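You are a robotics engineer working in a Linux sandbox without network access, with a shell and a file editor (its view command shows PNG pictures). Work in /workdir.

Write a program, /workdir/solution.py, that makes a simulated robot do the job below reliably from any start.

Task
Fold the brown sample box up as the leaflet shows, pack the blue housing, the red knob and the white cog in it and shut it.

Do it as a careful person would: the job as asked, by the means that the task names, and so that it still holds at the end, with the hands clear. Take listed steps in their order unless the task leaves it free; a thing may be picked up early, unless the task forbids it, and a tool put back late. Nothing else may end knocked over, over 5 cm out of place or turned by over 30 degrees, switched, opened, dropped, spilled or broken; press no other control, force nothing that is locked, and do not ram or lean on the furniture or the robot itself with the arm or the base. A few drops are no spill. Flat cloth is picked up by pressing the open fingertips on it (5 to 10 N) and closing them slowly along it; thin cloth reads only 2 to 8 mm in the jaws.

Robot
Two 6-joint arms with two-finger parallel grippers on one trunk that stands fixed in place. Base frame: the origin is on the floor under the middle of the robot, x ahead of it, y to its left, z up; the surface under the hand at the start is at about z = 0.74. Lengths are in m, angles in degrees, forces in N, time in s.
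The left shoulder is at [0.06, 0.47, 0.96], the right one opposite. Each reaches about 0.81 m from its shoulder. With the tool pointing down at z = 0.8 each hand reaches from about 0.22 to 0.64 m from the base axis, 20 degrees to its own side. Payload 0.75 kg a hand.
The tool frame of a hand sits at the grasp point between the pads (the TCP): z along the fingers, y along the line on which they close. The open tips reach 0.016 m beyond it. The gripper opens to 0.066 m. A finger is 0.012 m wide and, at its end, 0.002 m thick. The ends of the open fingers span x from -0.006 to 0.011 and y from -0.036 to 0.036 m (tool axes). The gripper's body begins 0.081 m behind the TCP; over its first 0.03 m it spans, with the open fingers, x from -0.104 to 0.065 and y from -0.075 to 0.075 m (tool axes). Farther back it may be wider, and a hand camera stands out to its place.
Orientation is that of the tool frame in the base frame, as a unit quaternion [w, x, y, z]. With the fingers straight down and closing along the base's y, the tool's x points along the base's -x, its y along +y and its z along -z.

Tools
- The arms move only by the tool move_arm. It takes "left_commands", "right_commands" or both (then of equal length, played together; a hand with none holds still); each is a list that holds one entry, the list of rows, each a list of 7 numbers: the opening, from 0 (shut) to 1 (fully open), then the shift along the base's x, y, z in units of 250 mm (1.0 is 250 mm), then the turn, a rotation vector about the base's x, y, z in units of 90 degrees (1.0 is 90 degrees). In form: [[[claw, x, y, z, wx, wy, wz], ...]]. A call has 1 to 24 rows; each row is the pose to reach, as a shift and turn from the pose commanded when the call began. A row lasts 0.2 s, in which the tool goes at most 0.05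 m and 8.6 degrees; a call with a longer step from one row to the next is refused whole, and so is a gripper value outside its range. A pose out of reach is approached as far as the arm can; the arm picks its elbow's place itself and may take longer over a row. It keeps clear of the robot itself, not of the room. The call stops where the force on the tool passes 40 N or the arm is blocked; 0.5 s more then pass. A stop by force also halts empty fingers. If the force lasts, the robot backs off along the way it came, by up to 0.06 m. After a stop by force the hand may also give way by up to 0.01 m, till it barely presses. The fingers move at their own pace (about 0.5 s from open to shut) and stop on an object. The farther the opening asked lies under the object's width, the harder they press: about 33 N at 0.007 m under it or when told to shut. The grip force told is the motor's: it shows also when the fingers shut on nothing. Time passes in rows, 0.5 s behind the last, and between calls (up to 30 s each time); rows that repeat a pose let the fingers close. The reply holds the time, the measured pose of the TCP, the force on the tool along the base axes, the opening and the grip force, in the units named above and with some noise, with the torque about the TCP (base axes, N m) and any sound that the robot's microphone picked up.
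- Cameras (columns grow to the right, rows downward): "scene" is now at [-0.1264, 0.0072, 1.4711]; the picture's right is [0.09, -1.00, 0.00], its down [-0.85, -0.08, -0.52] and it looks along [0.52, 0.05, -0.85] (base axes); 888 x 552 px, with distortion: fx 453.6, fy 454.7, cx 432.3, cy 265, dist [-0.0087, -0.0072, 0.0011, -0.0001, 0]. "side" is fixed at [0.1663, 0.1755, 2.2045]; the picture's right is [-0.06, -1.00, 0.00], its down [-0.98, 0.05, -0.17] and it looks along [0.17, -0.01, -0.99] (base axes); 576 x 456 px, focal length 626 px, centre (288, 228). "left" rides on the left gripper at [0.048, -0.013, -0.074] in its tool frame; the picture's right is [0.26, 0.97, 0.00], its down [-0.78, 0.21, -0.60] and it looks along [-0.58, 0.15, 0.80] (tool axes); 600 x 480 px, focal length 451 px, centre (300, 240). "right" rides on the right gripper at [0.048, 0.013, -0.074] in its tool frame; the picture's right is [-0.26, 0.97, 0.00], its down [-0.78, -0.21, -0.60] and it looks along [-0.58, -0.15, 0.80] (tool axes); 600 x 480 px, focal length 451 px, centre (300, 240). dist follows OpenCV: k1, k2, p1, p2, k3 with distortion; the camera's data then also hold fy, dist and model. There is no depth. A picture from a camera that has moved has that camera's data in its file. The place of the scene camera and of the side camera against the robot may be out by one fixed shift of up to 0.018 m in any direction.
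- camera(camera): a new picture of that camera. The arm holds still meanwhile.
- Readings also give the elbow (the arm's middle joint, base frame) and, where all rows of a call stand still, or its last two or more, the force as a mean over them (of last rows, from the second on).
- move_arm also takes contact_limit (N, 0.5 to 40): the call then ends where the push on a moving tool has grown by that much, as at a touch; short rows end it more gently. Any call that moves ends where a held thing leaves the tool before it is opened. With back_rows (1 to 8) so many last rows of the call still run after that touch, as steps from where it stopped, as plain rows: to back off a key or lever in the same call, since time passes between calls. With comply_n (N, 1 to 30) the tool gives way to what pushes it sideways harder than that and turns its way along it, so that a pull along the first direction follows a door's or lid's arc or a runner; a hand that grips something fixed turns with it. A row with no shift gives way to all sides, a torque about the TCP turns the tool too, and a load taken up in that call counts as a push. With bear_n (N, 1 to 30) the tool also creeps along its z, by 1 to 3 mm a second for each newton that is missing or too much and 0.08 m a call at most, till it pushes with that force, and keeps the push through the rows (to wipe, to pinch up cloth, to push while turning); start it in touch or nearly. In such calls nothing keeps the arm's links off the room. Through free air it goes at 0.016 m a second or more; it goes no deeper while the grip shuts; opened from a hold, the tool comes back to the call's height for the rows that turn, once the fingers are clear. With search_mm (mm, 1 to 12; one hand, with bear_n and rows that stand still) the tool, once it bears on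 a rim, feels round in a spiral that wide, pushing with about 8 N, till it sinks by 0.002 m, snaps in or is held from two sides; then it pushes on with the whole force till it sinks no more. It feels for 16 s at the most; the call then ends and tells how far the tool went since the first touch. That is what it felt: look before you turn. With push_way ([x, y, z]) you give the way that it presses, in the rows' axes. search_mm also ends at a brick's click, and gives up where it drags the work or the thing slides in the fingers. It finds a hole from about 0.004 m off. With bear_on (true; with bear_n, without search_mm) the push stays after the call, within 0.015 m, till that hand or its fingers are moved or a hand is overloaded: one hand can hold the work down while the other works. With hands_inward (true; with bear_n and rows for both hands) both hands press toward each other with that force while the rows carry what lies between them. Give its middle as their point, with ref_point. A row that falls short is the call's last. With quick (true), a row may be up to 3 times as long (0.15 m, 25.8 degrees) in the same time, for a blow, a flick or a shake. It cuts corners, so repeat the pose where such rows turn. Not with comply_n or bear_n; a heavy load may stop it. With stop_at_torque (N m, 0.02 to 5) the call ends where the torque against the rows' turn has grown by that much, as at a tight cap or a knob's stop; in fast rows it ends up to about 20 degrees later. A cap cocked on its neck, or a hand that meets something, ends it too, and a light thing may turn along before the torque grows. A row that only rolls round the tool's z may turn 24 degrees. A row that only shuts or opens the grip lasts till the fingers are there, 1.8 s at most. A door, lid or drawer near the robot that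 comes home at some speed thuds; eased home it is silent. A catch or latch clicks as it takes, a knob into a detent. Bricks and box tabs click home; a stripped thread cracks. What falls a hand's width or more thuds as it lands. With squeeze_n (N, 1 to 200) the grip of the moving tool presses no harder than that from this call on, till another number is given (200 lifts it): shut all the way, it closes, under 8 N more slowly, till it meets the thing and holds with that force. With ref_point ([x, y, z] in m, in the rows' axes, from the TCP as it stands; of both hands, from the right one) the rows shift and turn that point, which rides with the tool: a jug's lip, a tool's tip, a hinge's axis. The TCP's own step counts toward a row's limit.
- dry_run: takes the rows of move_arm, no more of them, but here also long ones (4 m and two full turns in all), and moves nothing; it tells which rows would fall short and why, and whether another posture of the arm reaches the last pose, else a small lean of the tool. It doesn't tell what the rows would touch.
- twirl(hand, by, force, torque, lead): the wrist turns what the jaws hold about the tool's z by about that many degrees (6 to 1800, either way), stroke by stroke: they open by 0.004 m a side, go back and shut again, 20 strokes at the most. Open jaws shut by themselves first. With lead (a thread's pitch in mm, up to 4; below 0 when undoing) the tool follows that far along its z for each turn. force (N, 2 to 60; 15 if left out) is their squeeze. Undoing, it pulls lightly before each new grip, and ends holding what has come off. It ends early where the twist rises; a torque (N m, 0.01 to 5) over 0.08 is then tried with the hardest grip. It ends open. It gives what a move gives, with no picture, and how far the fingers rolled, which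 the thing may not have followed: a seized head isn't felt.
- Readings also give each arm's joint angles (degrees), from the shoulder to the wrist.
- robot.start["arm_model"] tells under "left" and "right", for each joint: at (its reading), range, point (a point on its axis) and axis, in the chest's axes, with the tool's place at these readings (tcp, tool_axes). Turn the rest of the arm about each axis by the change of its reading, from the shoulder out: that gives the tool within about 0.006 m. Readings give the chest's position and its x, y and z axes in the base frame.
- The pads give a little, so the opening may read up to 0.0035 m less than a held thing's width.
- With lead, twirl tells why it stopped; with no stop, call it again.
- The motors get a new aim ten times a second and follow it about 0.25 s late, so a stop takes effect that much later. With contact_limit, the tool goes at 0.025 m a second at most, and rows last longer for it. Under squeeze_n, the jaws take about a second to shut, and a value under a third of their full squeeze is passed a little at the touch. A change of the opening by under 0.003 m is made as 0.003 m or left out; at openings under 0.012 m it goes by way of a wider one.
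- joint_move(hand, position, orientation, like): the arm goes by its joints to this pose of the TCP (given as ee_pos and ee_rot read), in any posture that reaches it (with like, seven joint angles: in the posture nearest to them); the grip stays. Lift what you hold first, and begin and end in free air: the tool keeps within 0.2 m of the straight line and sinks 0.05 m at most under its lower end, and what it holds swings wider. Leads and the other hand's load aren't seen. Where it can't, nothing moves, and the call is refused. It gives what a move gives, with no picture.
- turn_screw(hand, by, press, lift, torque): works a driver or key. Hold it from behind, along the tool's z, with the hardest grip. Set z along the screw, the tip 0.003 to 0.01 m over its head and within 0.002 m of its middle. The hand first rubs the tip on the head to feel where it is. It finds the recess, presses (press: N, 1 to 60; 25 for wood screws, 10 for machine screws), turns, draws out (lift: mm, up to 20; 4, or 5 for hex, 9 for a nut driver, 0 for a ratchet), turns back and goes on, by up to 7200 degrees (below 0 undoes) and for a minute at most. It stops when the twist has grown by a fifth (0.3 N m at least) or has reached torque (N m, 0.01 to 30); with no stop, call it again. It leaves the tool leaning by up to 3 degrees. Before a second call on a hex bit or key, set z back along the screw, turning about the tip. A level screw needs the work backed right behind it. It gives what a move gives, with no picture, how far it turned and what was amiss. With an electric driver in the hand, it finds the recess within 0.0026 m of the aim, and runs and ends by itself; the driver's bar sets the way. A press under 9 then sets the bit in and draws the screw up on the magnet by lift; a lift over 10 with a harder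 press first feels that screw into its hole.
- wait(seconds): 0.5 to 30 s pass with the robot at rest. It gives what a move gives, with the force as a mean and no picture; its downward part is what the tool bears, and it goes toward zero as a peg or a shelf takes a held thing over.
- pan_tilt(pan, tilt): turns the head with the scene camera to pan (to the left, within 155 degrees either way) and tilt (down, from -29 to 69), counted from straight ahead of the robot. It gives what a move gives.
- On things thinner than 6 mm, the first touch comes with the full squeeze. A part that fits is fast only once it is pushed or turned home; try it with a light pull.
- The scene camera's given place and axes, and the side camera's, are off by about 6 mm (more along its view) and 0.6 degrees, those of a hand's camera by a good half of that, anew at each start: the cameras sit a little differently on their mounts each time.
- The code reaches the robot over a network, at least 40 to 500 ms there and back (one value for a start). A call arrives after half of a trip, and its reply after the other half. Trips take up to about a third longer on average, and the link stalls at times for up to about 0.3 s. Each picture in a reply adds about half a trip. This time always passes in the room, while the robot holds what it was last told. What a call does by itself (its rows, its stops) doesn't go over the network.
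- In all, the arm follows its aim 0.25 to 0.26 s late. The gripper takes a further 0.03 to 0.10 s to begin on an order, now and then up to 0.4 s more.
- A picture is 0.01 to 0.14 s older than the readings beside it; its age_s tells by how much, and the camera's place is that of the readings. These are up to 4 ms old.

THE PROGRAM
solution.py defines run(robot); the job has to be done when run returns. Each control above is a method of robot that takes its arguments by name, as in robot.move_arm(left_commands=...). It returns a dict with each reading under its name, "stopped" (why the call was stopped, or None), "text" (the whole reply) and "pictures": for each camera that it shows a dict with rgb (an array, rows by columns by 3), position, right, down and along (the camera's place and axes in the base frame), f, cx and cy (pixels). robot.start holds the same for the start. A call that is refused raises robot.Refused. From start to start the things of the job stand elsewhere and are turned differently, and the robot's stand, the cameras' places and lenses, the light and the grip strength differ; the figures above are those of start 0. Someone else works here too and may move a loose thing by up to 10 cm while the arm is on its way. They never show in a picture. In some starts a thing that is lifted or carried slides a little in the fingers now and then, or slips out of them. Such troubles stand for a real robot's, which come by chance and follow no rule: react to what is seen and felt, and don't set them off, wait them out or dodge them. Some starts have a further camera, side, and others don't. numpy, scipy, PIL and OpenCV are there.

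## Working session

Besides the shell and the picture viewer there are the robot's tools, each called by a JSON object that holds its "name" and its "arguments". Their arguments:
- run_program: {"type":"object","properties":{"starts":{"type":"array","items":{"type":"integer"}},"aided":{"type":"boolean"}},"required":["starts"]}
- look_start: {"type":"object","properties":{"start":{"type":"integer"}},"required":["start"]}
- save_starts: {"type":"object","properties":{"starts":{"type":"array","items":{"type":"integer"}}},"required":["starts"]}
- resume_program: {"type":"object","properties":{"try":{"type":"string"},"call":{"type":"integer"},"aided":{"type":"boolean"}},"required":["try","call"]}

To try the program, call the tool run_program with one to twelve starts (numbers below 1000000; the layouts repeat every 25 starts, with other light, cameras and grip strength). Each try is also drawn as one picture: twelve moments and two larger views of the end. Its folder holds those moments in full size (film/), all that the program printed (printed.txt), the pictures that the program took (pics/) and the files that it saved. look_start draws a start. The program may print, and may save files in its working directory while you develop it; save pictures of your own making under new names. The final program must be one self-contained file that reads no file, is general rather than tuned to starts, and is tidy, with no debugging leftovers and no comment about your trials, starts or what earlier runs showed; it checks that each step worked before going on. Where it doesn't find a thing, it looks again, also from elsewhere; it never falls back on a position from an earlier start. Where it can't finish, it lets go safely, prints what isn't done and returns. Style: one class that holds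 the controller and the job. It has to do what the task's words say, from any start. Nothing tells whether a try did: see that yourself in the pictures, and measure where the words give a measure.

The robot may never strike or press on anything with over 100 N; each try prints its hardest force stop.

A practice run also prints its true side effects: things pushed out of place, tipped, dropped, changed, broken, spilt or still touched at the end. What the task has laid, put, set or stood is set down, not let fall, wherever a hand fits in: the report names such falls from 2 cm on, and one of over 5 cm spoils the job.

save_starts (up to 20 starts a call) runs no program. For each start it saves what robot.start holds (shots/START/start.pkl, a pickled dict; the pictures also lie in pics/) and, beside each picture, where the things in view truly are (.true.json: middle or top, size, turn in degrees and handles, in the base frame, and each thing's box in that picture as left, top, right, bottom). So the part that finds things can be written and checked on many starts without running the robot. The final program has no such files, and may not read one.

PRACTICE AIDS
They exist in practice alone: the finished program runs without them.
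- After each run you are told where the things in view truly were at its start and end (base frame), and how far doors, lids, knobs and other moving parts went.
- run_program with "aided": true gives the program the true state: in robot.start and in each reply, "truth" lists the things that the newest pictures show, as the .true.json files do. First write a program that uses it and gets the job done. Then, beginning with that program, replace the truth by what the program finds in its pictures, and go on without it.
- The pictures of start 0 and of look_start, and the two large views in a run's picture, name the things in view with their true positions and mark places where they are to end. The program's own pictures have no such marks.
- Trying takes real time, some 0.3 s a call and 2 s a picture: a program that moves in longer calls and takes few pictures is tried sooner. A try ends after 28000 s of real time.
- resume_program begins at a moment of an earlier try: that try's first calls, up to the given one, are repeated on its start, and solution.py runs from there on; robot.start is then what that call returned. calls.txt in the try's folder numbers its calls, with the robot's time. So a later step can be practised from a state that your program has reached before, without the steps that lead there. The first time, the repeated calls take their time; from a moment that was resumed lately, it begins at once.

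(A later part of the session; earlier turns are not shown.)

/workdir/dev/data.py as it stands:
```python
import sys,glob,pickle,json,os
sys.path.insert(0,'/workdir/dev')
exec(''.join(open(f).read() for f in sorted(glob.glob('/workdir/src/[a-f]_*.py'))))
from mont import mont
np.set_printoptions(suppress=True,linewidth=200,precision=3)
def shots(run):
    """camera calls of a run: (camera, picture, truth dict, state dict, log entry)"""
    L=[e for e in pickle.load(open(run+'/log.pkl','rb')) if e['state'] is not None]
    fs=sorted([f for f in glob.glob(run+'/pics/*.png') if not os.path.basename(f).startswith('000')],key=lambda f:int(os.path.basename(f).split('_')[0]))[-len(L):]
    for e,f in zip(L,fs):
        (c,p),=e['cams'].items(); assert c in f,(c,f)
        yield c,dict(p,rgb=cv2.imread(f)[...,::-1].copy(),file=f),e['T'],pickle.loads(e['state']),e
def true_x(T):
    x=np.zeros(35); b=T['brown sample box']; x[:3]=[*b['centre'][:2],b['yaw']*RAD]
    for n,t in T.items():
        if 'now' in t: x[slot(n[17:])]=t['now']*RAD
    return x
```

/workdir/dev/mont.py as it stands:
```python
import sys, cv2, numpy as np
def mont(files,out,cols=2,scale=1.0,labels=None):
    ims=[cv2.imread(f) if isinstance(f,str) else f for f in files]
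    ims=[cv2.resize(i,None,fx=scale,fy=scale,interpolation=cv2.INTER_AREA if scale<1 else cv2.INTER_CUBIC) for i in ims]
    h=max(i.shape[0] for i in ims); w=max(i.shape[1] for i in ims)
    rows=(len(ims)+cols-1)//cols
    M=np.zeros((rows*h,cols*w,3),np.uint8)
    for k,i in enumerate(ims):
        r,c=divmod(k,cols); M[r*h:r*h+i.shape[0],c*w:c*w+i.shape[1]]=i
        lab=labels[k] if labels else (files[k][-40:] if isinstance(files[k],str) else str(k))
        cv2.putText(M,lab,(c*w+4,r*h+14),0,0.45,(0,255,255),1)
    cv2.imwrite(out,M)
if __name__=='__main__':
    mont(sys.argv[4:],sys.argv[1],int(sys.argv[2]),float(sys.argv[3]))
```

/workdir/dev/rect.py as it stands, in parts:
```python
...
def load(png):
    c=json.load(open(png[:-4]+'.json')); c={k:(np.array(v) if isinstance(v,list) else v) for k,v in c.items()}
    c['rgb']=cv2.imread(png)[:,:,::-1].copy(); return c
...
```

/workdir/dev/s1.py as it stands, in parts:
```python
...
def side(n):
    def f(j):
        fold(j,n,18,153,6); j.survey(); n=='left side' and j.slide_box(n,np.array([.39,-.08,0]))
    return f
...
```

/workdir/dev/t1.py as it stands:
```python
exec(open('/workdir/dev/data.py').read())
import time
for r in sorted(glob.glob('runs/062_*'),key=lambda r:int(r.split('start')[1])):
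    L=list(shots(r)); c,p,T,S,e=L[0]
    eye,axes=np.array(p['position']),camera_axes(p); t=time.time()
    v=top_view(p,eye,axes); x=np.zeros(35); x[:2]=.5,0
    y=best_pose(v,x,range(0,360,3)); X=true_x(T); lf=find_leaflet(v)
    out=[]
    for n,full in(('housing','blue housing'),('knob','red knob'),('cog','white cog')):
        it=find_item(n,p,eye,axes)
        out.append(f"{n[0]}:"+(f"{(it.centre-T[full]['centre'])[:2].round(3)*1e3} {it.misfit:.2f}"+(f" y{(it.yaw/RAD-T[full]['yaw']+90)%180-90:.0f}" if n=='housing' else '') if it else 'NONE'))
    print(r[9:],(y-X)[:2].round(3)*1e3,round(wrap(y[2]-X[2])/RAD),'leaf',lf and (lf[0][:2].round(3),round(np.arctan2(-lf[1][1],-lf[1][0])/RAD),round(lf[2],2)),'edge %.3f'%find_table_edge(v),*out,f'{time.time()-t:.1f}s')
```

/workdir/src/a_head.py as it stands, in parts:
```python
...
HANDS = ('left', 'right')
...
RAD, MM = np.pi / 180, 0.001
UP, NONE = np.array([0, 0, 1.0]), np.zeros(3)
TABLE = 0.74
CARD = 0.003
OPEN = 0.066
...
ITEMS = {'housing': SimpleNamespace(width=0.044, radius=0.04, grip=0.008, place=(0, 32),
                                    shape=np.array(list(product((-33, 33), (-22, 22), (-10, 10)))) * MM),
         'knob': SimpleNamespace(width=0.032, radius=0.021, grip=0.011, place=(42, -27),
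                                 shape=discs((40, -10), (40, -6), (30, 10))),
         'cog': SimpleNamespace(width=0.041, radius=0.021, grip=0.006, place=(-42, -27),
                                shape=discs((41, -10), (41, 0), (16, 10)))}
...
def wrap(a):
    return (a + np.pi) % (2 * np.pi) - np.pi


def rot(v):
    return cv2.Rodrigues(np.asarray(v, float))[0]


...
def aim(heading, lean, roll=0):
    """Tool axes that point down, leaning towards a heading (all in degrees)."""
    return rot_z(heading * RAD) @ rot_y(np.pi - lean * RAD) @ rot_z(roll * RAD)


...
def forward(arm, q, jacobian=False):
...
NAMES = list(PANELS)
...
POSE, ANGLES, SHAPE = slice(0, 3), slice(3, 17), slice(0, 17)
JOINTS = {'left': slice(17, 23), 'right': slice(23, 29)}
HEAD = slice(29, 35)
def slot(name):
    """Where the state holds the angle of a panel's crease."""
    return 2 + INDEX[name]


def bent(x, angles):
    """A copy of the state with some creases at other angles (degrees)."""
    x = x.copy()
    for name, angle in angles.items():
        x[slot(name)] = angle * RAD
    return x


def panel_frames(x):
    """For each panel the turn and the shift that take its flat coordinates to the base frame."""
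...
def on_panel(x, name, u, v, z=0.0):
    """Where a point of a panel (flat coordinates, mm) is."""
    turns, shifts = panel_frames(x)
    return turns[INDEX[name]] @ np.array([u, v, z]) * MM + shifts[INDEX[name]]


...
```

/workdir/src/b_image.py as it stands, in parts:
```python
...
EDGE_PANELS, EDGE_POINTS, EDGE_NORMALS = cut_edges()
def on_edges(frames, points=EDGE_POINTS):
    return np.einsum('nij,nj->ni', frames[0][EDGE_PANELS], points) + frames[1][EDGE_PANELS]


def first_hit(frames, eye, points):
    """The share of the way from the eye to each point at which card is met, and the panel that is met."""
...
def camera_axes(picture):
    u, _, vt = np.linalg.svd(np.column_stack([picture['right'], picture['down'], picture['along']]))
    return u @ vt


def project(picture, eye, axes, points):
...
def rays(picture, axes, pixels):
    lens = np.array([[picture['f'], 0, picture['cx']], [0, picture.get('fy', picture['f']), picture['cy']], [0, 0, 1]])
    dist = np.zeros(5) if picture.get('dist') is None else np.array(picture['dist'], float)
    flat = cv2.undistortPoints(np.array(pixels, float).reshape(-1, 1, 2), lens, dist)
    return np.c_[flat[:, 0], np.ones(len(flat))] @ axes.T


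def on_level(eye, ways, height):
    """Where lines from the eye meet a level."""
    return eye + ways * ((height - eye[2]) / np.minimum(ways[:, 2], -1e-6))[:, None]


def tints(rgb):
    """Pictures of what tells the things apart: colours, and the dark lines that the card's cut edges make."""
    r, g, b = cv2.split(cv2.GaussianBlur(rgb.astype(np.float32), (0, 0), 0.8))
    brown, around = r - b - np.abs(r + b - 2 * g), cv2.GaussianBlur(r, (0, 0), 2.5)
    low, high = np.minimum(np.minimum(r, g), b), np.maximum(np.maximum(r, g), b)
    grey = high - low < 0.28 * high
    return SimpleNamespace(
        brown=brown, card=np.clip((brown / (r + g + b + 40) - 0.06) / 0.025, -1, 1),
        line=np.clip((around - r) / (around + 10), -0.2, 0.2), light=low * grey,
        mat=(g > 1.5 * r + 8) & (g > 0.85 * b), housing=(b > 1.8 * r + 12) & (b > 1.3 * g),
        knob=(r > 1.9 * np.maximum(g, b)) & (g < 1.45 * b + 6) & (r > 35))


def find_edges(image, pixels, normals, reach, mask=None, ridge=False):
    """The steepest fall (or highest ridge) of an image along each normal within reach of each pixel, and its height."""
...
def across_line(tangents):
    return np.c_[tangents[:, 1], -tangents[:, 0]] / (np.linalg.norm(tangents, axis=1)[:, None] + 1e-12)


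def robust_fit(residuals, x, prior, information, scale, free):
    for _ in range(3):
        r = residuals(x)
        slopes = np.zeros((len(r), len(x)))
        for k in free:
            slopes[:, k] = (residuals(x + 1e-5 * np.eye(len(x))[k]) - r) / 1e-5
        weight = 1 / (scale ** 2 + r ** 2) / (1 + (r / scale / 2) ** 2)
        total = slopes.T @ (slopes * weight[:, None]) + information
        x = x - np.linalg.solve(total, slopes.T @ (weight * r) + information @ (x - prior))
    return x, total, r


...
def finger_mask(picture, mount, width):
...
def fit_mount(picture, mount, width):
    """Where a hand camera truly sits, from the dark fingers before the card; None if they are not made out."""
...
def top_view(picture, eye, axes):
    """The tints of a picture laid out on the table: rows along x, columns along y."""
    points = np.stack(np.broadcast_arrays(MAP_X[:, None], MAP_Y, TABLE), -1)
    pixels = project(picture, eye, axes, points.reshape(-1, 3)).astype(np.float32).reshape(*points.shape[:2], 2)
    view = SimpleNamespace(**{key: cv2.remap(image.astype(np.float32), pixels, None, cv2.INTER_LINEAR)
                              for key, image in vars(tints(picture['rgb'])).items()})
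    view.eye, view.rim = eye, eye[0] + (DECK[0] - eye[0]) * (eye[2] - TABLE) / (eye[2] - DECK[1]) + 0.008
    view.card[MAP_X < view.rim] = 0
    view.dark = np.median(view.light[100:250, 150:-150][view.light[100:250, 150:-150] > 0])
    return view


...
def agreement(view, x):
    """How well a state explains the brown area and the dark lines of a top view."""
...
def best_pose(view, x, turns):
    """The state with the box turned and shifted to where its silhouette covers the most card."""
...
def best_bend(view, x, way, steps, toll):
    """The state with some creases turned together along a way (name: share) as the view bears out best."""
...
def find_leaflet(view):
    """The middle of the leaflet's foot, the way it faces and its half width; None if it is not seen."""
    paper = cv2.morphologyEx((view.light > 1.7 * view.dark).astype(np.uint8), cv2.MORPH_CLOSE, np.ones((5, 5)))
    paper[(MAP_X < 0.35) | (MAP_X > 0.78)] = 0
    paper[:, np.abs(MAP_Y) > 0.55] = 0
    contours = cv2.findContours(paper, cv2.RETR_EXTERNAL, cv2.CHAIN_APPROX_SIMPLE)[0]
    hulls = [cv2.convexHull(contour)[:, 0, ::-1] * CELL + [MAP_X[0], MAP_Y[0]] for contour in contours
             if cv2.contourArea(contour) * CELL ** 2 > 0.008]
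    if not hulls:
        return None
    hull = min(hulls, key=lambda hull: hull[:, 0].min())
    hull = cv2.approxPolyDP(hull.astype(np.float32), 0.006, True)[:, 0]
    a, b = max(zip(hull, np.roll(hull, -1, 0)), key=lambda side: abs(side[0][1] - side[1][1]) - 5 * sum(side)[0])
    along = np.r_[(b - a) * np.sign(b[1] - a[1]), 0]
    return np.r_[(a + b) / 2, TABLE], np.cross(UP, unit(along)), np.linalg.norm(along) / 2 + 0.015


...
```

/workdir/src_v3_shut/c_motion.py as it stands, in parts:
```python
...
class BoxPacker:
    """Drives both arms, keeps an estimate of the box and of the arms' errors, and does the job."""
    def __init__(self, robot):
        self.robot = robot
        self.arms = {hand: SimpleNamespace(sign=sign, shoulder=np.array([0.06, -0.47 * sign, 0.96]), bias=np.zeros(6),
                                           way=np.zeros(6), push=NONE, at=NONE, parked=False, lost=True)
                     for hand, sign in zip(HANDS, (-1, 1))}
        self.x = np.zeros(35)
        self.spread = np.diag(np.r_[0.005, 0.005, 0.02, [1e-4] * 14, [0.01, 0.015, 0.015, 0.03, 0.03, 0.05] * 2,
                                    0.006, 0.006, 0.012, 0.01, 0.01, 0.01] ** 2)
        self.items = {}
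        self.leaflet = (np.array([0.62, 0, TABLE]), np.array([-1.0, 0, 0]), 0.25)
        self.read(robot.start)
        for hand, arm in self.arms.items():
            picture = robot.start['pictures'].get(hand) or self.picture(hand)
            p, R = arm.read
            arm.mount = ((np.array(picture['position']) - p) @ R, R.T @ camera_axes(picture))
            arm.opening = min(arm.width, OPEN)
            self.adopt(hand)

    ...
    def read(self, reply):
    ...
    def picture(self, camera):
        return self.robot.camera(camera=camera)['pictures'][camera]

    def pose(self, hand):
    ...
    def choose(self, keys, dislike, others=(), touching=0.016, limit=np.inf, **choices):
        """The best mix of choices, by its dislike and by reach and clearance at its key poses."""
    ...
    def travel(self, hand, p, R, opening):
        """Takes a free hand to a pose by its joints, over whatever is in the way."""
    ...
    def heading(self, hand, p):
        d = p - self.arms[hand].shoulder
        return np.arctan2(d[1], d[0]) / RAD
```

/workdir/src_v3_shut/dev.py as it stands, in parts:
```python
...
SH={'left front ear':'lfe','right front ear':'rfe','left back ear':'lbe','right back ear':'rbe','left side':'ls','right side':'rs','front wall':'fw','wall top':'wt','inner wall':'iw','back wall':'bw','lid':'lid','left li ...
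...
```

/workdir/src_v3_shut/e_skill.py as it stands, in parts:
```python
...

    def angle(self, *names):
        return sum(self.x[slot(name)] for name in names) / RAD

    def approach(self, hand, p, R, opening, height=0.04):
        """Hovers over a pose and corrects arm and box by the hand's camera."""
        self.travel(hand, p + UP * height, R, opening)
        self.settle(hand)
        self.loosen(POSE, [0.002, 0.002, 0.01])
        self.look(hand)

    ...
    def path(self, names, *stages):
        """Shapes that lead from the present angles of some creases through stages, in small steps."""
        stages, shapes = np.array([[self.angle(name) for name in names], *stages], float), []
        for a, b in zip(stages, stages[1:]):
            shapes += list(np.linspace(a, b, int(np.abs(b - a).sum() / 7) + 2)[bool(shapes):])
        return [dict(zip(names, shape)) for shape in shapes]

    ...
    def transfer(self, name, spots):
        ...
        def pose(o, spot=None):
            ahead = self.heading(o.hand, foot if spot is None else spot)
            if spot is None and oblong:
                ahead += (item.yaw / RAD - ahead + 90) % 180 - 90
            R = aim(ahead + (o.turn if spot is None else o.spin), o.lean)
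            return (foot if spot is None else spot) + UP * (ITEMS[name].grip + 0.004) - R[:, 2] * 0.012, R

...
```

```bash
cd /workdir && python3 - <<'E'
s=open('src/b_image.py').read()
s=s.replace("brown, around = r - b - np.abs(r + b - 2 * g), cv2","brown, around = r - b - np.maximum(r + b - 2 * g, 0), cv2")
s=s.replace("""def tints(rgb):""",'''def balanced(rgb):
    """A picture without its colour cast, as judged from its darkest parts."""
    pixels = cv2.blur(rgb, (5, 5))[::3, ::3].reshape(-1, 3).astype(float)
    grey = pixels[pixels.sum(1) <= np.percentile(pixels.sum(1), 15)].mean(0) + 1
    return rgb * (grey.mean() / grey)


def tints(rgb):''')
s=s.replace("vars(tints(picture['rgb'])).items()","vars(tints(balanced(picture['rgb']))).items()")
s=s.replace("key=lambda side: abs(side[0][1] - side[1][1]) - 5 * sum(side)[0])","key=lambda side: min(abs(side[0][1] - side[1][1]), 0.2) - sum(side)[0] / 9)")
s=s.replace("approxPolyDP(hull.astype(np.float32), 0.006, True)[:, 0]","approxPolyDP(hull.astype(np.float32), 0.006, True)[:, 0].astype(float)")
open('src/b_image.py','w').write(s)
E
python3 dev/t1.py | cut -c1-150
```

```text
start0 [ 2. 16.] 0 leaf (array([ 0.633, -0.01 ]), -13, np.float64(0.22)) edge 0.204 h:[ 3. 10.] 0.07 y0 k:[ 3. 17.] 0.10 c:[ 2. 16.] 0.08 0.3s
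start1 [-10.   1.] -1 leaf (array([0.63 , 0.045]), -1, np.float64(0.22)) edge 0.234 h:[-9.  1.] 0.05 y-1 k:[-8.  3.] 0.14 c:[-14.   2.] 0.07 0.3s
start2 [ 7. -6.] 1 leaf (array([0.672, 0.003]), -10, np.float64(0.22)) edge 0.244 h:[  3. -10.] 0.05 y0 k:[  5. -10.] 0.15 c:[  8. -10.] 0.06 0.3s
start3 [27. -5.] 0 leaf (array([0.62 , 0.099]), 4, np.float64(0.23)) edge 0.204 h:[21. -4.] 0.06 y0 k:[ 22. -11.] 0.06 c:[ 23. -12.] 0.07 0.2s
start5 [ 3. -6.] 0 leaf (array([0.601, 0.178]), 8, np.float64(0.23)) edge 0.204 h:[  1. -10.] 0.10 y6 k:[-1. -6.] 0.07 c:[ 1. -8.] 0.06 0.3s
start6 [8. 6.] 1 leaf (array([0.682, 0.102]), -1, np.float64(0.22)) edge 0.204 h:[3. 4.] 0.03 y-1 k:[3. 6.] 0.06 c:[4. 7.] 0.09 0.3s
start7 [ 4. 21.] -1 leaf (array([0.61 , 0.284]), -2, np.float64(0.23)) edge 0.204 h:[ 3. 20.] 0.04 y2 k:[ 3. 18.] 0.08 c:[ 5. 18.] 0.06 0.3s
start8 [ 6. -4.] 0 leaf (array([0.583, 0.135]), 2, np.float64(0.22)) edge 0.204 h:[ 4. -5.] 0.04 y2 k:[ 5. -1.] 0.11 c:[ 8. -3.] 0.20 0.4s
start9 [-1.  0.] -2 leaf (array([0.645, 0.1  ]), 8, np.float64(0.23)) edge 0.204 h:[-6.  3.] 0.07 y-3 k:[-8. -6.] 0.08 c:[-4. -7.] 0.09 0.3s
start10 [21. -2.] 1 leaf (array([0.682, 0.14 ]), -7, np.float64(0.23)) edge 0.258 h:[18.  3.] 0.04 y-1 k:[22. -5.] 0.10 c:[17. -6.] 0.09 0.3s
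start11 [-8. -6.] 0 leaf (array([0.586, 0.113]), 10, np.float64(0.23)) edge 0.204 h:[-11.  -9.] 0.06 y-2 k:[-9. -7.] 0.08 c:[-6. -9.] 0.11 0.3s
start12 [20. 12.] 0 leaf (array([0.661, 0.118]), -15, np.float64(0.23)) edge 0.260 h:[19. 14.] 0.07 y0 k:[16.  9.] 0.05 c:[17.  9.] 0.07 0.3s
```

```bash
cd /workdir && cat > dev/t4.py <<'E'
exec(open('/workdir/dev/data.py').read())
for r in sorted(glob.glob('runs/0[0-6]*')):
    if not os.path.exists(r+'/log.pkl'): continue
    try: L=pickle.load(open(r+'/log.pkl','rb'))
    except Exception as e: continue
    last={}
    for e in L:
        if not isinstance(e,dict) or 'T' not in e: continue
        for n in('brown sample box','blue housing','red knob','white cog'):
            if n in e['T']:
                c=np.array(e['T'][n]['centre'])
                if n in last and np.linalg.norm(c-last[n])>.03 and ('062' in r or min(np.linalg.norm(np.array(e.get(h+'_ee_pos',c))-c) for h in HANDS)>.2) : print(r,e['call'],n,last[n],c,[ (np.array(e.get(h+'_ee_pos',c))-last[n]).round(2) for h in HANDS])
                last[n]=c
E
python3 dev/t4.py | cut -c1-200 | tail -20; grep -il "moved\|someone" runs/062*/*.txt | head; ls runs/062_start0; cat runs/062_start0/printed.txt | head -30
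```

```text
runs/026_start4 132 white cog [ 0.245 -0.225  0.75 ] [ 0.858 -0.241  0.013] [array([0.06, 0.64, 0.2 ]), array([0.21, 0.09, 0.02])]
runs/056_start4 667 blue housing [ 0.403 -0.064  0.773] [ 0.344 -0.206  0.788] [array([-0.02,  0.04,  0.12]), array([-0.1 , -0.35,  0.18])]
runs/056_start4 667 red knob [ 0.413 -0.15   0.758] [ 0.396 -0.241  0.768] [array([-0.03,  0.13,  0.14]), array([-0.11, -0.27,  0.2 ])]
runs/056_start4 667 white cog [ 0.336 -0.109  0.762] [ 0.304 -0.183  0.771] [array([0.05, 0.09, 0.14]), array([-0.03, -0.31,  0.19])]
calls.txt
film
film.png
log.pkl
pics
printed.txt
solution.py
```

```bash
cd /workdir && cat > src/d_see.py <<'E'

    # ------------------------------------------------------------ seeing

    def loosen(self, part, by):
        i = np.arange(len(self.x))[part]
        self.spread[i, i] += np.square(by)

    def angle(self, *names):
        return sum(self.x[slot(name)] for name in names) / RAD

    def viewpoint(self, picture, x=None):
        """Where the camera of a new picture truly is, and its axes."""
        x, arm = self.x if x is None else x, self.arms.get(picture['camera'])
        if arm is None:
            axes = camera_axes(picture)
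            return np.array(picture['position']) + x[HEAD][:3], axes @ rot(x[HEAD][3:])
        p, R = forward(arm, arm.q + x[JOINTS[picture['camera']]])
        return p + R @ arm.mount[0], R @ arm.mount[1]

    def hidden(self, picture):
        """The part of a picture that the hands may cover."""
        camera, (eye, axes) = picture['camera'], self.viewpoint(picture)
        mask = np.zeros(picture['rgb'].shape[:2], np.uint8)
        for hand, arm in self.arms.items():
            if hand == camera:
                mask |= finger_mask(picture, arm.mount, arm.width)
                continue
            balls = self.balls(hand)
            depths = (balls[:, :3] - eye) @ axes[:, 2]
            for pixel, radius, depth in zip(project(picture, eye, axes, balls[:, :3]), balls[:, 3], depths):
                if depth > 0.04 and np.abs(pixel).max() < 3000:
                    cv2.circle(mask, pixel.astype(int).tolist(), int(picture['f'] * (radius + 0.012) / depth), 1, -1)
        return mask

    def look(self, picture, reaches=(40, 28, 20, 12, 8, 5, 4, 3), tolerance=0.12):
        """Fits box and camera to the card's edges in a picture; tells whether the picture bears the fit out."""
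        camera, tint, mask = picture['camera'], tints(picture['rgb']), self.hidden(picture)
        if camera in HANDS:
            self.loosen(JOINTS[camera], np.array([0.15, 0.2, 0.2, 0.3, 0.3, 0.3]) * RAD)
        x, information = self.x.copy(), np.linalg.inv(self.spread)
        free = [k for k in np.r_[SHAPE, JOINTS.get(camera, HEAD)] if self.spread[k, k] > 1e-7]
        for reach in reaches:
            points, found, normals, seen = match_edges(picture, tint, mask, *self.viewpoint(picture, x), x, reach)

            def residuals(x):
                pixels = project(picture, *self.viewpoint(picture, x), on_edges(panel_frames(x), points))
                return ((pixels - found) * normals).sum(1)[seen]

            x, total, _ = robust_fit(residuals, x, self.x, information, max(2 if camera in HANDS else 1, reach / 4), free)
        self.wrong = mismatch(picture, tint, mask, *self.viewpoint(picture, x), x)
        if self.wrong > tolerance:
            return False
        self.x, self.spread = x, np.linalg.inv(total)
        for hand, arm in self.arms.items():
            arm.p, arm.R = forward(arm, arm.aim + x[JOINTS[hand]])
        return True

    def sight_box(self, picture, worked=None, turns=range(-45, 46, 3)):
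        """Finds the box in a picture from the head, given how far some creases are expected to be bent now."""
        view, worked = top_view(picture, *self.viewpoint(picture)), worked or {}
        shapes = [self.x, bent(self.x, worked)] if worked else [self.x]
        x = max(shapes + [best_pose(view, x, turns) for x in shapes], key=lambda x: agreement(view, x))
        for name in worked:
            x = best_bend(view, x, {name: 1}, range(-99, 100, 3), 0.5)
        for name in NAMES[1:]:
            if abs(x[slot(name)]) > 5 * RAD:
                x = best_bend(view, x, {name: 1}, range(-18, 19, 3), 3)
        self.x = x
        self.loosen(POSE, [0.01, 0.01, 0.05])
        self.loosen(ANGLES, [(8 if name in worked else 3 if abs(self.angle(name)) > 5 else 0.5) * RAD for name in NAMES[1:]])
        return self.look(picture, (6, 4, 3, 2, 2, 1.5))

    def calibrate(self, hand):
        arm = self.arms[hand]

        def keys(o):
            p = on_panel(self.x, 'base', 0, o.v, 90)
            return [(p, aim(self.heading(hand, p), o.lean), OPEN, self.x)]

        o = self.choose(keys, lambda o: abs(o.v - 50) / 300 + o.lean / 30, hand=[hand], v=(-60, 0, 60, 120, 200),
                        lean=(0, 10, 20, 30))
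        self.travel(hand, *keys(o)[0][:3])
        picture = self.picture(hand)
        arm.mount = fit_mount(picture, arm.mount, arm.width) or arm.mount
        return self.look(picture, (70, 55, 40, 28, 20, 12, 8, 5, 4, 3))
E
python3 - <<'E'
s=open('/workdir/src/b_image.py').read()
s=s.replace('''def robust_fit(''','''def match_edges(picture, tint, mask, eye, axes, x, reach):
    """Points of the cut edges, where each is found in the picture, the normals there, and which of them count."""
    frames = panel_frames(x)
    rim, beyond = on_edges(frames), on_edges(frames, EDGE_POINTS + EDGE_NORMALS * 0.005)
    inner = first_hit(frames, eye, beyond)[1] >= 0
    face = np.sign(((eye - frames[1]) * frames[0][:, :, 2]).sum(1))[EDGE_PANELS]
    points = EDGE_POINTS + np.outer(face * ~inner, UP * CARD / 2)
    facing = ((beyond - rim) * (eye - rim)).sum(1) > 0.3 * 0.005 * np.linalg.norm(eye - rim, axis=1)
    pixels, ahead, outside = [project(picture, eye, axes, on_edges(frames, points + step))
                              for step in (0, np.cross(UP, EDGE_NORMALS) * 1e-4, EDGE_NORMALS * 0.005)]
    normals = across_line(ahead - pixels)
    outward = ((outside - pixels) * normals).sum(1)
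    normals *= np.sign(outward)[:, None]
    found, height = find_edges(tint.brown, pixels, normals, reach, mask)
    seen = (height > 12) & ~inner & (np.abs(outward) > 0.5)
    if picture['camera'] not in HANDS:
        line, depth = find_edges(tint.line, pixels, normals, reach, mask, ridge=True)
        found[inner] = line[inner]
        seen |= inner & facing & (depth > 0.04)
    return points, found, normals, seen & ((rim - eye) @ axes[:, 2] > 0.03) & (first_hit(frames, eye, rim)[0] > 0.97)


def mismatch(picture, tint, mask, eye, axes, x):
    """The share of the box's surroundings in a picture that is card where the state has none, or the other way round."""
    step = 12 if picture['camera'] in HANDS else 4
    rows, columns = np.nonzero(mask[::step, ::step] == 0)
    rows, columns = rows * step, columns * step
    points = on_level(eye, rays(picture, axes, np.c_[columns, rows]), TABLE - CARD)
    near = (np.linalg.norm(points[:, :2] - x[:2], axis=1) < 0.35) & (points[:, 0] > 0.22)
    expected = first_hit(panel_frames(x), eye, points[near])[1] >= 0
    card = tint.card[rows, columns][near]
    return (expected & (card < -0.9)).sum() / (expected.sum() + 200) + (~expected & (card > 0.9)).sum() / (near.sum() + 200)


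def robust_fit(''')
s=s.replace("vars(tints(balanced(picture['rgb']))).items()","vars(tints(picture['rgb'])).items()")
open('/workdir/src/b_image.py','w').write(s)
s=open('/workdir/src/c_motion.py').read()
s=s.replace("""        return self.robot.camera(camera=camera)['pictures'][camera]
""","""        picture = dict(self.robot.camera(camera=camera)['pictures'][camera], camera=camera)
        return picture if camera in HANDS else dict(picture, rgb=balanced(picture['rgb']))
""")
s=s.replace("0.006, 0.006, 0.012, 0.01, 0.01, 0.01] ** 2)","0.012, 0.012, 0.014, 0.01, 0.01, 0.01] ** 2)")
open('/workdir/src/c_motion.py','w').write(s)
s=open('/workdir/src/e_skill.py').read()
s=s.replace("""    def angle(self, *names):
        return sum(self.x[slot(name)] for name in names) / RAD

""","")
s=s.replace("self.look(hand)","self.look(self.picture(hand))")
s=s.replace("(ITEMS[name].grip + 0.004)","ITEMS[name].grip")
open('/workdir/src/e_skill.py','w').write(s)
s=open('/workdir/dev/data.py').read()
s=s.replace("yield c,dict(p,rgb=cv2.imread(f)[...,::-1].copy(),file=f)","rgb=cv2.imread(f)[...,::-1].copy()\n        yield c,dict(p,rgb=rgb if c in HANDS else balanced(rgb),file=f,camera=c)")
s+='''
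def job(S=None):
    j=BoxPacker.__new__(BoxPacker); j.__dict__.update(S or {}); return j
def draw(j,p,x=None,crop=None,scale=1):
    x=j.x if x is None else x; eye,axes=j.viewpoint(p,x); fr=panel_frames(x); rim=on_edges(fr)
    ok=(first_hit(fr,eye,rim)[0]>.97)&((rim-eye)@axes[:,2]>.02); px=project(p,eye,axes,rim)[ok]
    im=np.clip(p['rgb'],0,255).astype(np.uint8)[...,::-1]
    if p['camera']=='scene':
        c=project(p,eye,axes,on_panel(x,'base',0,60)[None])[0].astype(int); o=np.array([max(c[0]-150,0),max(c[1]-120,0)])
        im=cv2.resize(im[o[1]:o[1]+200,o[0]:o[0]+300],None,fx=2,fy=2,interpolation=cv2.INTER_CUBIC); px=(px-o+.5)*2-.5
    im=im.copy()
    for q in px[np.abs(px).max(1)<3000]: cv2.circle(im,(int(round(q[0])),int(round(q[1]))),0 if p['camera']=='scene' else 2,(0,255,0),-1)
    return im
'''
open('/workdir/dev/data.py','w').write(s)
E
cat > dev/t5.py <<'E'
exec(open('/workdir/dev/data.py').read())
import time
ims=[]
for r in sorted(glob.glob('runs/062_*'),key=lambda r:int(r.split('start')[1])):
    L=list(shots(r)); j=None; out=[]; n=0
    for c,p,T,S,e in L:
        X=true_x(T)
        if j is None:
            j=job(S); j.x=np.zeros(35); j.x[:2]=.5,0
            j.spread=np.diag(np.r_[0.05, 0.05, 0.1, [1e-4] * 14, [0.01, 0.015, 0.015, 0.03, 0.03, 0.05] * 2,0.012, 0.012, 0.014, 0.01, 0.01, 0.01] ** 2)
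            t=time.time(); ok=j.sight_box(p,turns=range(0,360,3)); t=time.time()-t
        elif c=='scene': j.arms=S['arms']; ok=j.sight_box(p)
        elif n<2:
            n+=1; j.arms=S['arms']; a=j.arms[c]; a.mount=fit_mount(p,a.mount,a.width) or a.mount; ok=j.look(p,(70,55,40,28,20,12,8,5,4,3))
        else: continue
        if not ok or r[9:] in sys.argv: ims.append(draw(j,p))
        out.append(f"{c[0]}{'' if ok else '!'} {(j.x-X)[0]*1e3:.0f},{(j.x-X)[1]*1e3:.0f},{wrap(j.x[2]-X[2])/RAD:.1f} w{j.wrong:.2f}")
    print(r[9:].ljust(8),' | '.join(out[:4]),f'ang {np.abs(j.x[ANGLES]).max()/RAD:.1f} {t:.1f}s')
if ims: mont(ims[:6],'v/m.png',3,0.8)
E
python3 dev/t5.py
```

```text
start0   s 3,13,0.0 w0.04 | l 6,7,-0.0 w0.01 | r -1,2,-0.2 w0.03 ang 0.4 1.0s
start1   s -7,0,-0.7 w0.03 | l 1,4,-0.6 w0.04 | r 2,4,-0.6 w0.03 ang 0.4 0.5s
start2   s -2,-10,0.4 w0.01 | l -1,-0,0.7 w0.01 | r 1,2,0.8 w0.00 ang 0.3 0.4s
start3   s 13,-9,0.5 w0.03 | l 15,-9,0.4 w0.00 | r 2,-4,0.4 w0.00 ang 0.4 0.3s
start5   s -7,-10,0.4 w0.02 | l 1,-5,0.4 w0.00 | r 3,-6,0.5 w0.01 ang 0.4 0.4s
start6   s -7,-3,0.0 w0.02 | l -5,1,0.1 w0.00 | r -4,1,-0.0 w0.00 ang 0.3 0.4s
start7   s 2,14,0.5 w0.04 | l 4,3,0.3 w0.01 | r 2,-1,0.2 w0.02 ang 0.5 0.5s
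start8   s 10,2,0.1 w0.05 | l 9,0,0.0 w0.00 | r 7,2,-0.0 w0.01 ang 0.4 0.4s
start9   s -12,1,-0.6 w0.01 | l -4,-4,-0.7 w0.00 | r 0,-1,-0.6 w0.01 ang 0.5 0.4s
start10  s 5,7,0.0 w0.02 | l 3,5,0.0 w0.00 | r 6,4,0.1 w0.01 ang 0.4 0.5s
start11  s -14,-2,-0.4 w0.01 | l -1,-4,-0.4 w0.01 | r 2,3,-0.3 w0.01 ang 0.4 0.5s
start12  s 6,4,0.0 w0.03 | l 4,1,-0.1 w0.02 | r -1,-6,-0.3 w0.01 ang 0.4 0.4s
```

```bash
cd /workdir && cat > dev/t6.py <<'E'
exec(open('/workdir/dev/data.py').read())
import time
ims=[]; rng=np.random.default_rng(0); head=None
for r in ['027','044','045','046','047','049','050','053','054','057','058','059','060','061']:
    r=glob.glob(f'runs/{r}*')[0]
    try: L=list(shots(r))
    except Exception as e: print(r,'skip',repr(e)[:50]); continue
    for c,p,T,S,e in L:
        if c!='scene' or not all(a.parked for a in S['arms'].values()): continue
        X=true_x(T); j=job(S)
        if head is None:
            j.x[SHAPE]=X[SHAPE]; j.spread=np.diag(np.r_[[1e-4]*17,[.01]*12,.012,.012,.014,.01,.01,.01]**2); j.look(p,(12,8,6,4,3,2,2)); head=j.x[HEAD].copy(); print(head)
            j=job(pickle.loads(e['state']))
        j.x[HEAD]=head; j.spread=np.diag(np.r_[.003,.003,.01,[1*RAD]*14,[.01]*12,[.001]*3,[.001]*3]**2)
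        w={n:X[slot(n)]/RAD+rng.normal()*6 for n in NAMES[1:] if abs(X[slot(n)]-j.x[slot(n)])>6*RAD}
        j.x[POSE]+=rng.normal(size=3)*[.004,.004,.02]
        t=time.time(); ok=j.sight_box(p,w); t=time.time()-t
        d=(j.x-X); bad=[f"{SH[n]} {X[slot(n)]/RAD:.0f}{d[slot(n)]/RAD:+.0f}" for n in NAMES[1:] if abs(d[slot(n)])>2.5*RAD or n in w]
        print(r[5:8],e['call'],'' if ok else '!!',f"{d[0]*1e3:.0f},{d[1]*1e3:.0f},{wrap(d[2])/RAD:.1f} w{j.wrong:.2f}",' '.join(bad),f'{t:.1f}s')
        if f"{r[5:8]}_{e['call']}" in sys.argv: ims.append(draw(j,p))
if ims: mont(ims[:6],'v/m.png',2,1)
E
python3 dev/t6.py
```

```text
[-0.002  0.004 -0.007 -0.002 -0.008 -0.011]
027 6  -1,-0,-0.0 w0.03  0.4s
027 28  -1,0,-0.0 w0.03  0.4s
027 42  -1,0,-0.1 w0.03  0.4s
027 43  -1,-0,-0.0 w0.03  0.4s
027 58  -1,-0,-0.0 w0.03  0.4s
027 73  -1,0,-0.0 w0.03  0.5s
027 88  -0,0,-0.0 w0.03  0.7s
027 103  -1,0,-0.1 w0.03  0.4sTraceback (most recent call last):
  File "/workdir/dev/t6.py", line 18, in <module>
    d=(j.x-X); bad=[f"{SH[n]} {X[slot(n)]/RAD:.0f}{d[slot(n)]/RAD:+.0f}" for n in NAMES[1:] if abs(d[slot(n)])>2.5*RAD or n in w]
                       ^^
NameError: name 'SH' is not defined. Did you mean: 'S'?
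```

```bash
cd /workdir && grep '^SH=' src/dev.py >> dev/data.py && sed -i "s/\['027','044'/['027','044'/; s/        if c!='scene' or not/        if '027' in r and head is not None: break\n        if c!='scene' or not/" dev/t6.py && python3 dev/t6.py
```

```text
[-0.002  0.004 -0.007 -0.002 -0.008 -0.011]
027 6  -1,-0,-0.0 w0.03  0.4s
044 70  -1,1,-0.4 w0.03 ls 16-0 0.5s
044 96  1,-0,-0.3 w0.02 ls 87-0 lfe -13+1 lbe -13+2 0.7s
044 109  0,1,0.5 w0.01  0.6s
044 135  1,1,-0.3 w0.02 lfe -13-3 0.6s
044 162  1,1,0.4 w0.01 rs 10+61 0.6s
044 188  1,1,0.1 w0.01 lfe -13-3 rs 88-0 rfe -13-0 rbe -13+0 0.7s
044 189  1,1,0.1 w0.01  0.6s
044 202  0,-0,-0.5 w0.01  0.5s
045 229  0,0,-0.4 w0.01 lfe 78-77 0.4s
045 255  -0,-1,-0.4 w0.01 rfe 77+5 0.6s
045 281  0,0,0.1 w0.01 ls 87+5 lbe 76-2 rfe 75+5 0.6s
045 307  0,1,-0.5 w0.01 ls 87+4 rfe 75+5 rbe 76-2 0.7s
045 334  -0,-1,0.4 w0.01 wt 11+3 iw 3-3 rfe 75+5 0.5s
045 363  1,1,0.5 w0.01 fw 52-3 wt 27+6 iw 22+6 ls 82+5 lfe 81+13 rfe 81-2 0.9s
045 392  1,1,0.5 w0.01 iw 65+14 ls 88+5 lfe 86-4 rfe 86+11 0.5s
046 228  0,0,-0.1 w0.01 lfe 84+3 0.5s
046 254  -0,0,-0.5 w0.01 rfe 84+14 0.5s
046 280  -0,0,-0.0 w0.01 lbe 83-1 rfe 84+14 0.5s
046 307  -0,1,-0.5 w0.01 ls 88+6 rfe 84+13 rbe 84-2 0.6s
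046 334  -0,1,-0.5 w0.01 wt 7+3 iw 7-4 ls 88+6 rfe 84+13 0.6s
046 362  2,1,-0.2 w0.01 fw 49-1 wt 41-2 iw 11-4 ls 87+4 rfe 86-4 0.6s
047 393  2,0,-0.3 w0.01 wt 57+14 iw 32-5 ls 88+4 lfe 86+13 rfe 86+9 0.7s
049 392  1,0,-0.2 w0.01 wt 56+33 iw 35-29 ls 88+4 lbe 83+12 rfe 86+11 0.9s
050 334  -0,1,-0.4 w0.01 wt 7+3 iw 6-3 rfe 84+12 0.7s
050 358  0,1,-0.4 w0.01 fw 48+2 wt 10-6 ls 86+5 lfe 86+6 rfe 86-3 0.7s
050 392  1,1,-0.3 w0.01 wt 57+13 iw 35-5 ls 88+5 rfe 86+10 0.7s
053 388  1,-1,-0.0 w0.01 fw 90-1 wt 80-80 iw 99+4 ls 90-21 lfe 90-7 rfe 90-7 rbe 84-3 0.8s
054 405  1,-1,-0.0 w0.05 ls 90+5 lfe 90-10 lbe 83+11 rfe 90-7 rbe 84-3 0.5s
054 421  1,0,-0.3 w0.05 ls 90+4 lfe 90-11 lbe 83-12 rfe 90+12 0.4s
054 437  1,-0,-0.5 w0.06 fw 90-3 ls 88+5 lfe 90+12 lbe 83-11 rfe 90-7 0.5s
054 438  2,0,-0.4 w0.06 fw 90-3 ls 88+4 lfe 90+7 rfe 90+11 0.5s
054 451  0,1,-0.4 w0.07 ls 89+5 lfe 90+9 lbe 83-4 rfe 90+13 0.5s
054 477  0,1,0.2 w0.07 ls 89+5 lfe 90-9 lw 9+1 rfe 90+12 rbe 84-3 0.7s
054 504  -0,1,0.4 w0.07 ls 89+5 lfe 90-9 lbe 83-3 lw 92-36 rfe 90+19 rbe 84-3 0.5s
054 531  -1,0,0.4 w0.07 ls 89+6 lfe 90-9 rs 90-3 rfe 90-6 rbe 84-3 rw 9+62 0.9s
054 557  -0,1,0.6 w0.07 ls 89+4 lfe 90-8 lbe 83-3 rfe 90+16 rbe 84-3 rw 102-3 1.1s
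054 584  -0,1,0.2 w0.07 fl 29+0 ls 89+4 lfe 90-9 lbe 83-6 rfe 90+14 rw 102-3 1.2s
054 610  0,1,0.3 w0.08 fl 93-2 ls 89+4 lfe 90-8 rfe 90-8 rw 102-3 1.0s
054 622  -1,0,-0.8 w0.07 ls 89+6 lfe 90+8 rs 90-3 rfe 90-7 rbe 84-4 0.6s
058 583  0,1,0.0 w0.08 fl 18+0 ls 89+5 lfe 90+6 rfe 90+17 rw 102-3 0.5s
058 608  0,3,-0.3 w0.08 fw 90-6 fl 103-0 ls 89+5 lfe 90+4 lw 92+4 rw 102-3 0.7s
058 621  0,1,-0.2 w0.07 ls 89+5 lfe 90+8 rs 90-3 rfe 90+20 rbe 84-3 0.6s
058 666  1,-8,-0.6 w0.10 fw 90+5 bw 52+6 lid 57-11 ls 90+4 lbe 87-4 lw 92-3 rbe 90-12 rw 102-3 0.7s
059 583  -1,1,0.2 w0.07 fl 20+2 ls 89+5 lfe 90+10 rfe 90+15 rbe 84-3 rw 102-3 0.6s
059 607  -1,1,0.2 w0.07 fl 48-0 ls 89+5 lfe 90-9 rfe 90+18 rw 102-3 0.8s
059 619  -0,0,0.1 w0.07 ls 89+5 lfe 90-10 rfe 90-7 rbe 84-3 0.7s
059 688 !! -0,4,-1.0 w0.13 fw 90-3 bw 78-57 lid 54+33 fl 22+23 ls 89+6 lfe 90+3 lbe 89+45 rs 90-3 rfe 90+15 rbe 89-11 1.5s
060 684  0,1,0.2 w0.09 fw 90-3 bw 49-1 lid 40+2 fl 62+1 ls 89+5 lfe 90+12 lbe 87-5 rfe 90-8 rbe 87-3 0.9s
060 694  -2,8,0.3 w0.10 fw 90-11 bw 49+8 lid 40-7 fl 62+4 ls 89+9 rs 90-6 rbe 87+4 0.9s
060 697  -0,2,0.2 w0.09 fw 90-4 wt 80-3 ls 89+6 lfe 90+8 lbe 87-3 rs 90-3 rfe 90-9 0.6s
061 689  -1,4,0.8 w0.01 fw 90-5 lid 95-5 fl 85-22 ls 90+3 lfe 90+6 lbe 90-16 rs 90-3 rfe 90+4 rbe 90-7 0.6s
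061 691  1,0,0.3 w0.01 iw 100+18 bw 88-4 lfe 90+9 lbe 90-14 rfe 90+5 rbe 90-10 0.6s
061 693  -1,1,0.2 w0.01 bw 88-3 lid 95-3 ls 90+3 lfe 90+9 lbe 90-14 rs 90-3 rfe 90-7 rbe 90-9 0.5s
```

```bash
cd /workdir && python3 dev/t6.py 044_162 045_229 046_307 050_358 054_504 059_607 >/dev/null
```

```text
(no output)
```

View /workdir/v/m.png

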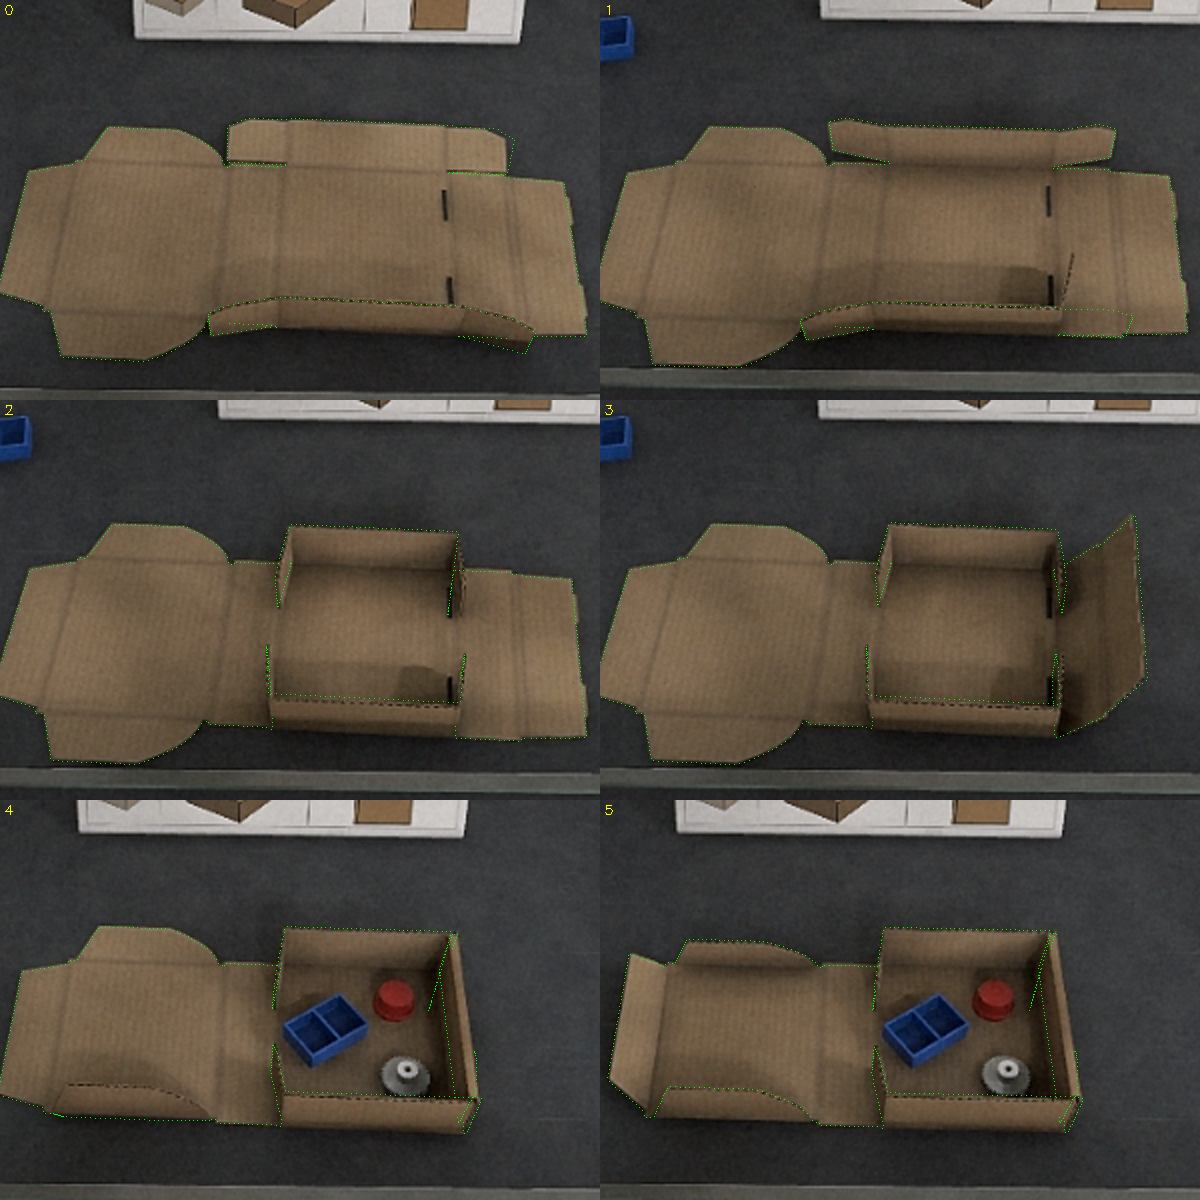

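```bash
cd /workdir && cat > dev/t7.py <<'E'
exec(open('/workdir/dev/data.py').read())
head=np.array([-0.002,0.004,-0.007,-0.002,-0.008,-0.011]); ims=[]
for key in sys.argv[1:]:
  r=glob.glob(f'runs/{key[:3]}*')[0]
  for c,p,T,S,e in shots(r):
    if e['call']!=int(key[4:]): continue
    j=job(S); j.x[SHAPE]=true_x(T)[SHAPE]; j.x[HEAD]=head; j.spread=np.diag(np.r_[.003,.003,.01,[1e-4]*14,[.01]*12,[.001]*3,[.001]*3]**2); j.look(p,(3,2,2))
    eye,axes=j.viewpoint(p); tint=tints(p['rgb'])
    pts,found,n,seen=match_edges(p,tint,j.hidden(p),eye,axes,j.x,3); px=project(p,eye,axes,on_edges(panel_frames(j.x),pts))
    c=project(p,eye,axes,on_panel(j.x,'base',0,0)[None])[0].astype(int); o=c-[75,60]; k=5
    im=cv2.resize(np.clip(p['rgb']*1.4,0,255).astype(np.uint8)[o[1]:o[1]+110,o[0]:o[0]+150,::-1],None,fx=k,fy=k,interpolation=cv2.INTER_CUBIC)
    for a,b in zip((px[seen]-o+.5)*k-.5,(found[seen]-o+.5)*k-.5): cv2.line(im,a.round().astype(int),b.round().astype(int),(0,0,255)); cv2.circle(im,a.round().astype(int),1,(0,255,0),-1)
    ims.append(im)
mont(ims,'v/m.png',2,1)
E
python3 dev/t7.py 046_307 045_229
```

```text
(no output)
```

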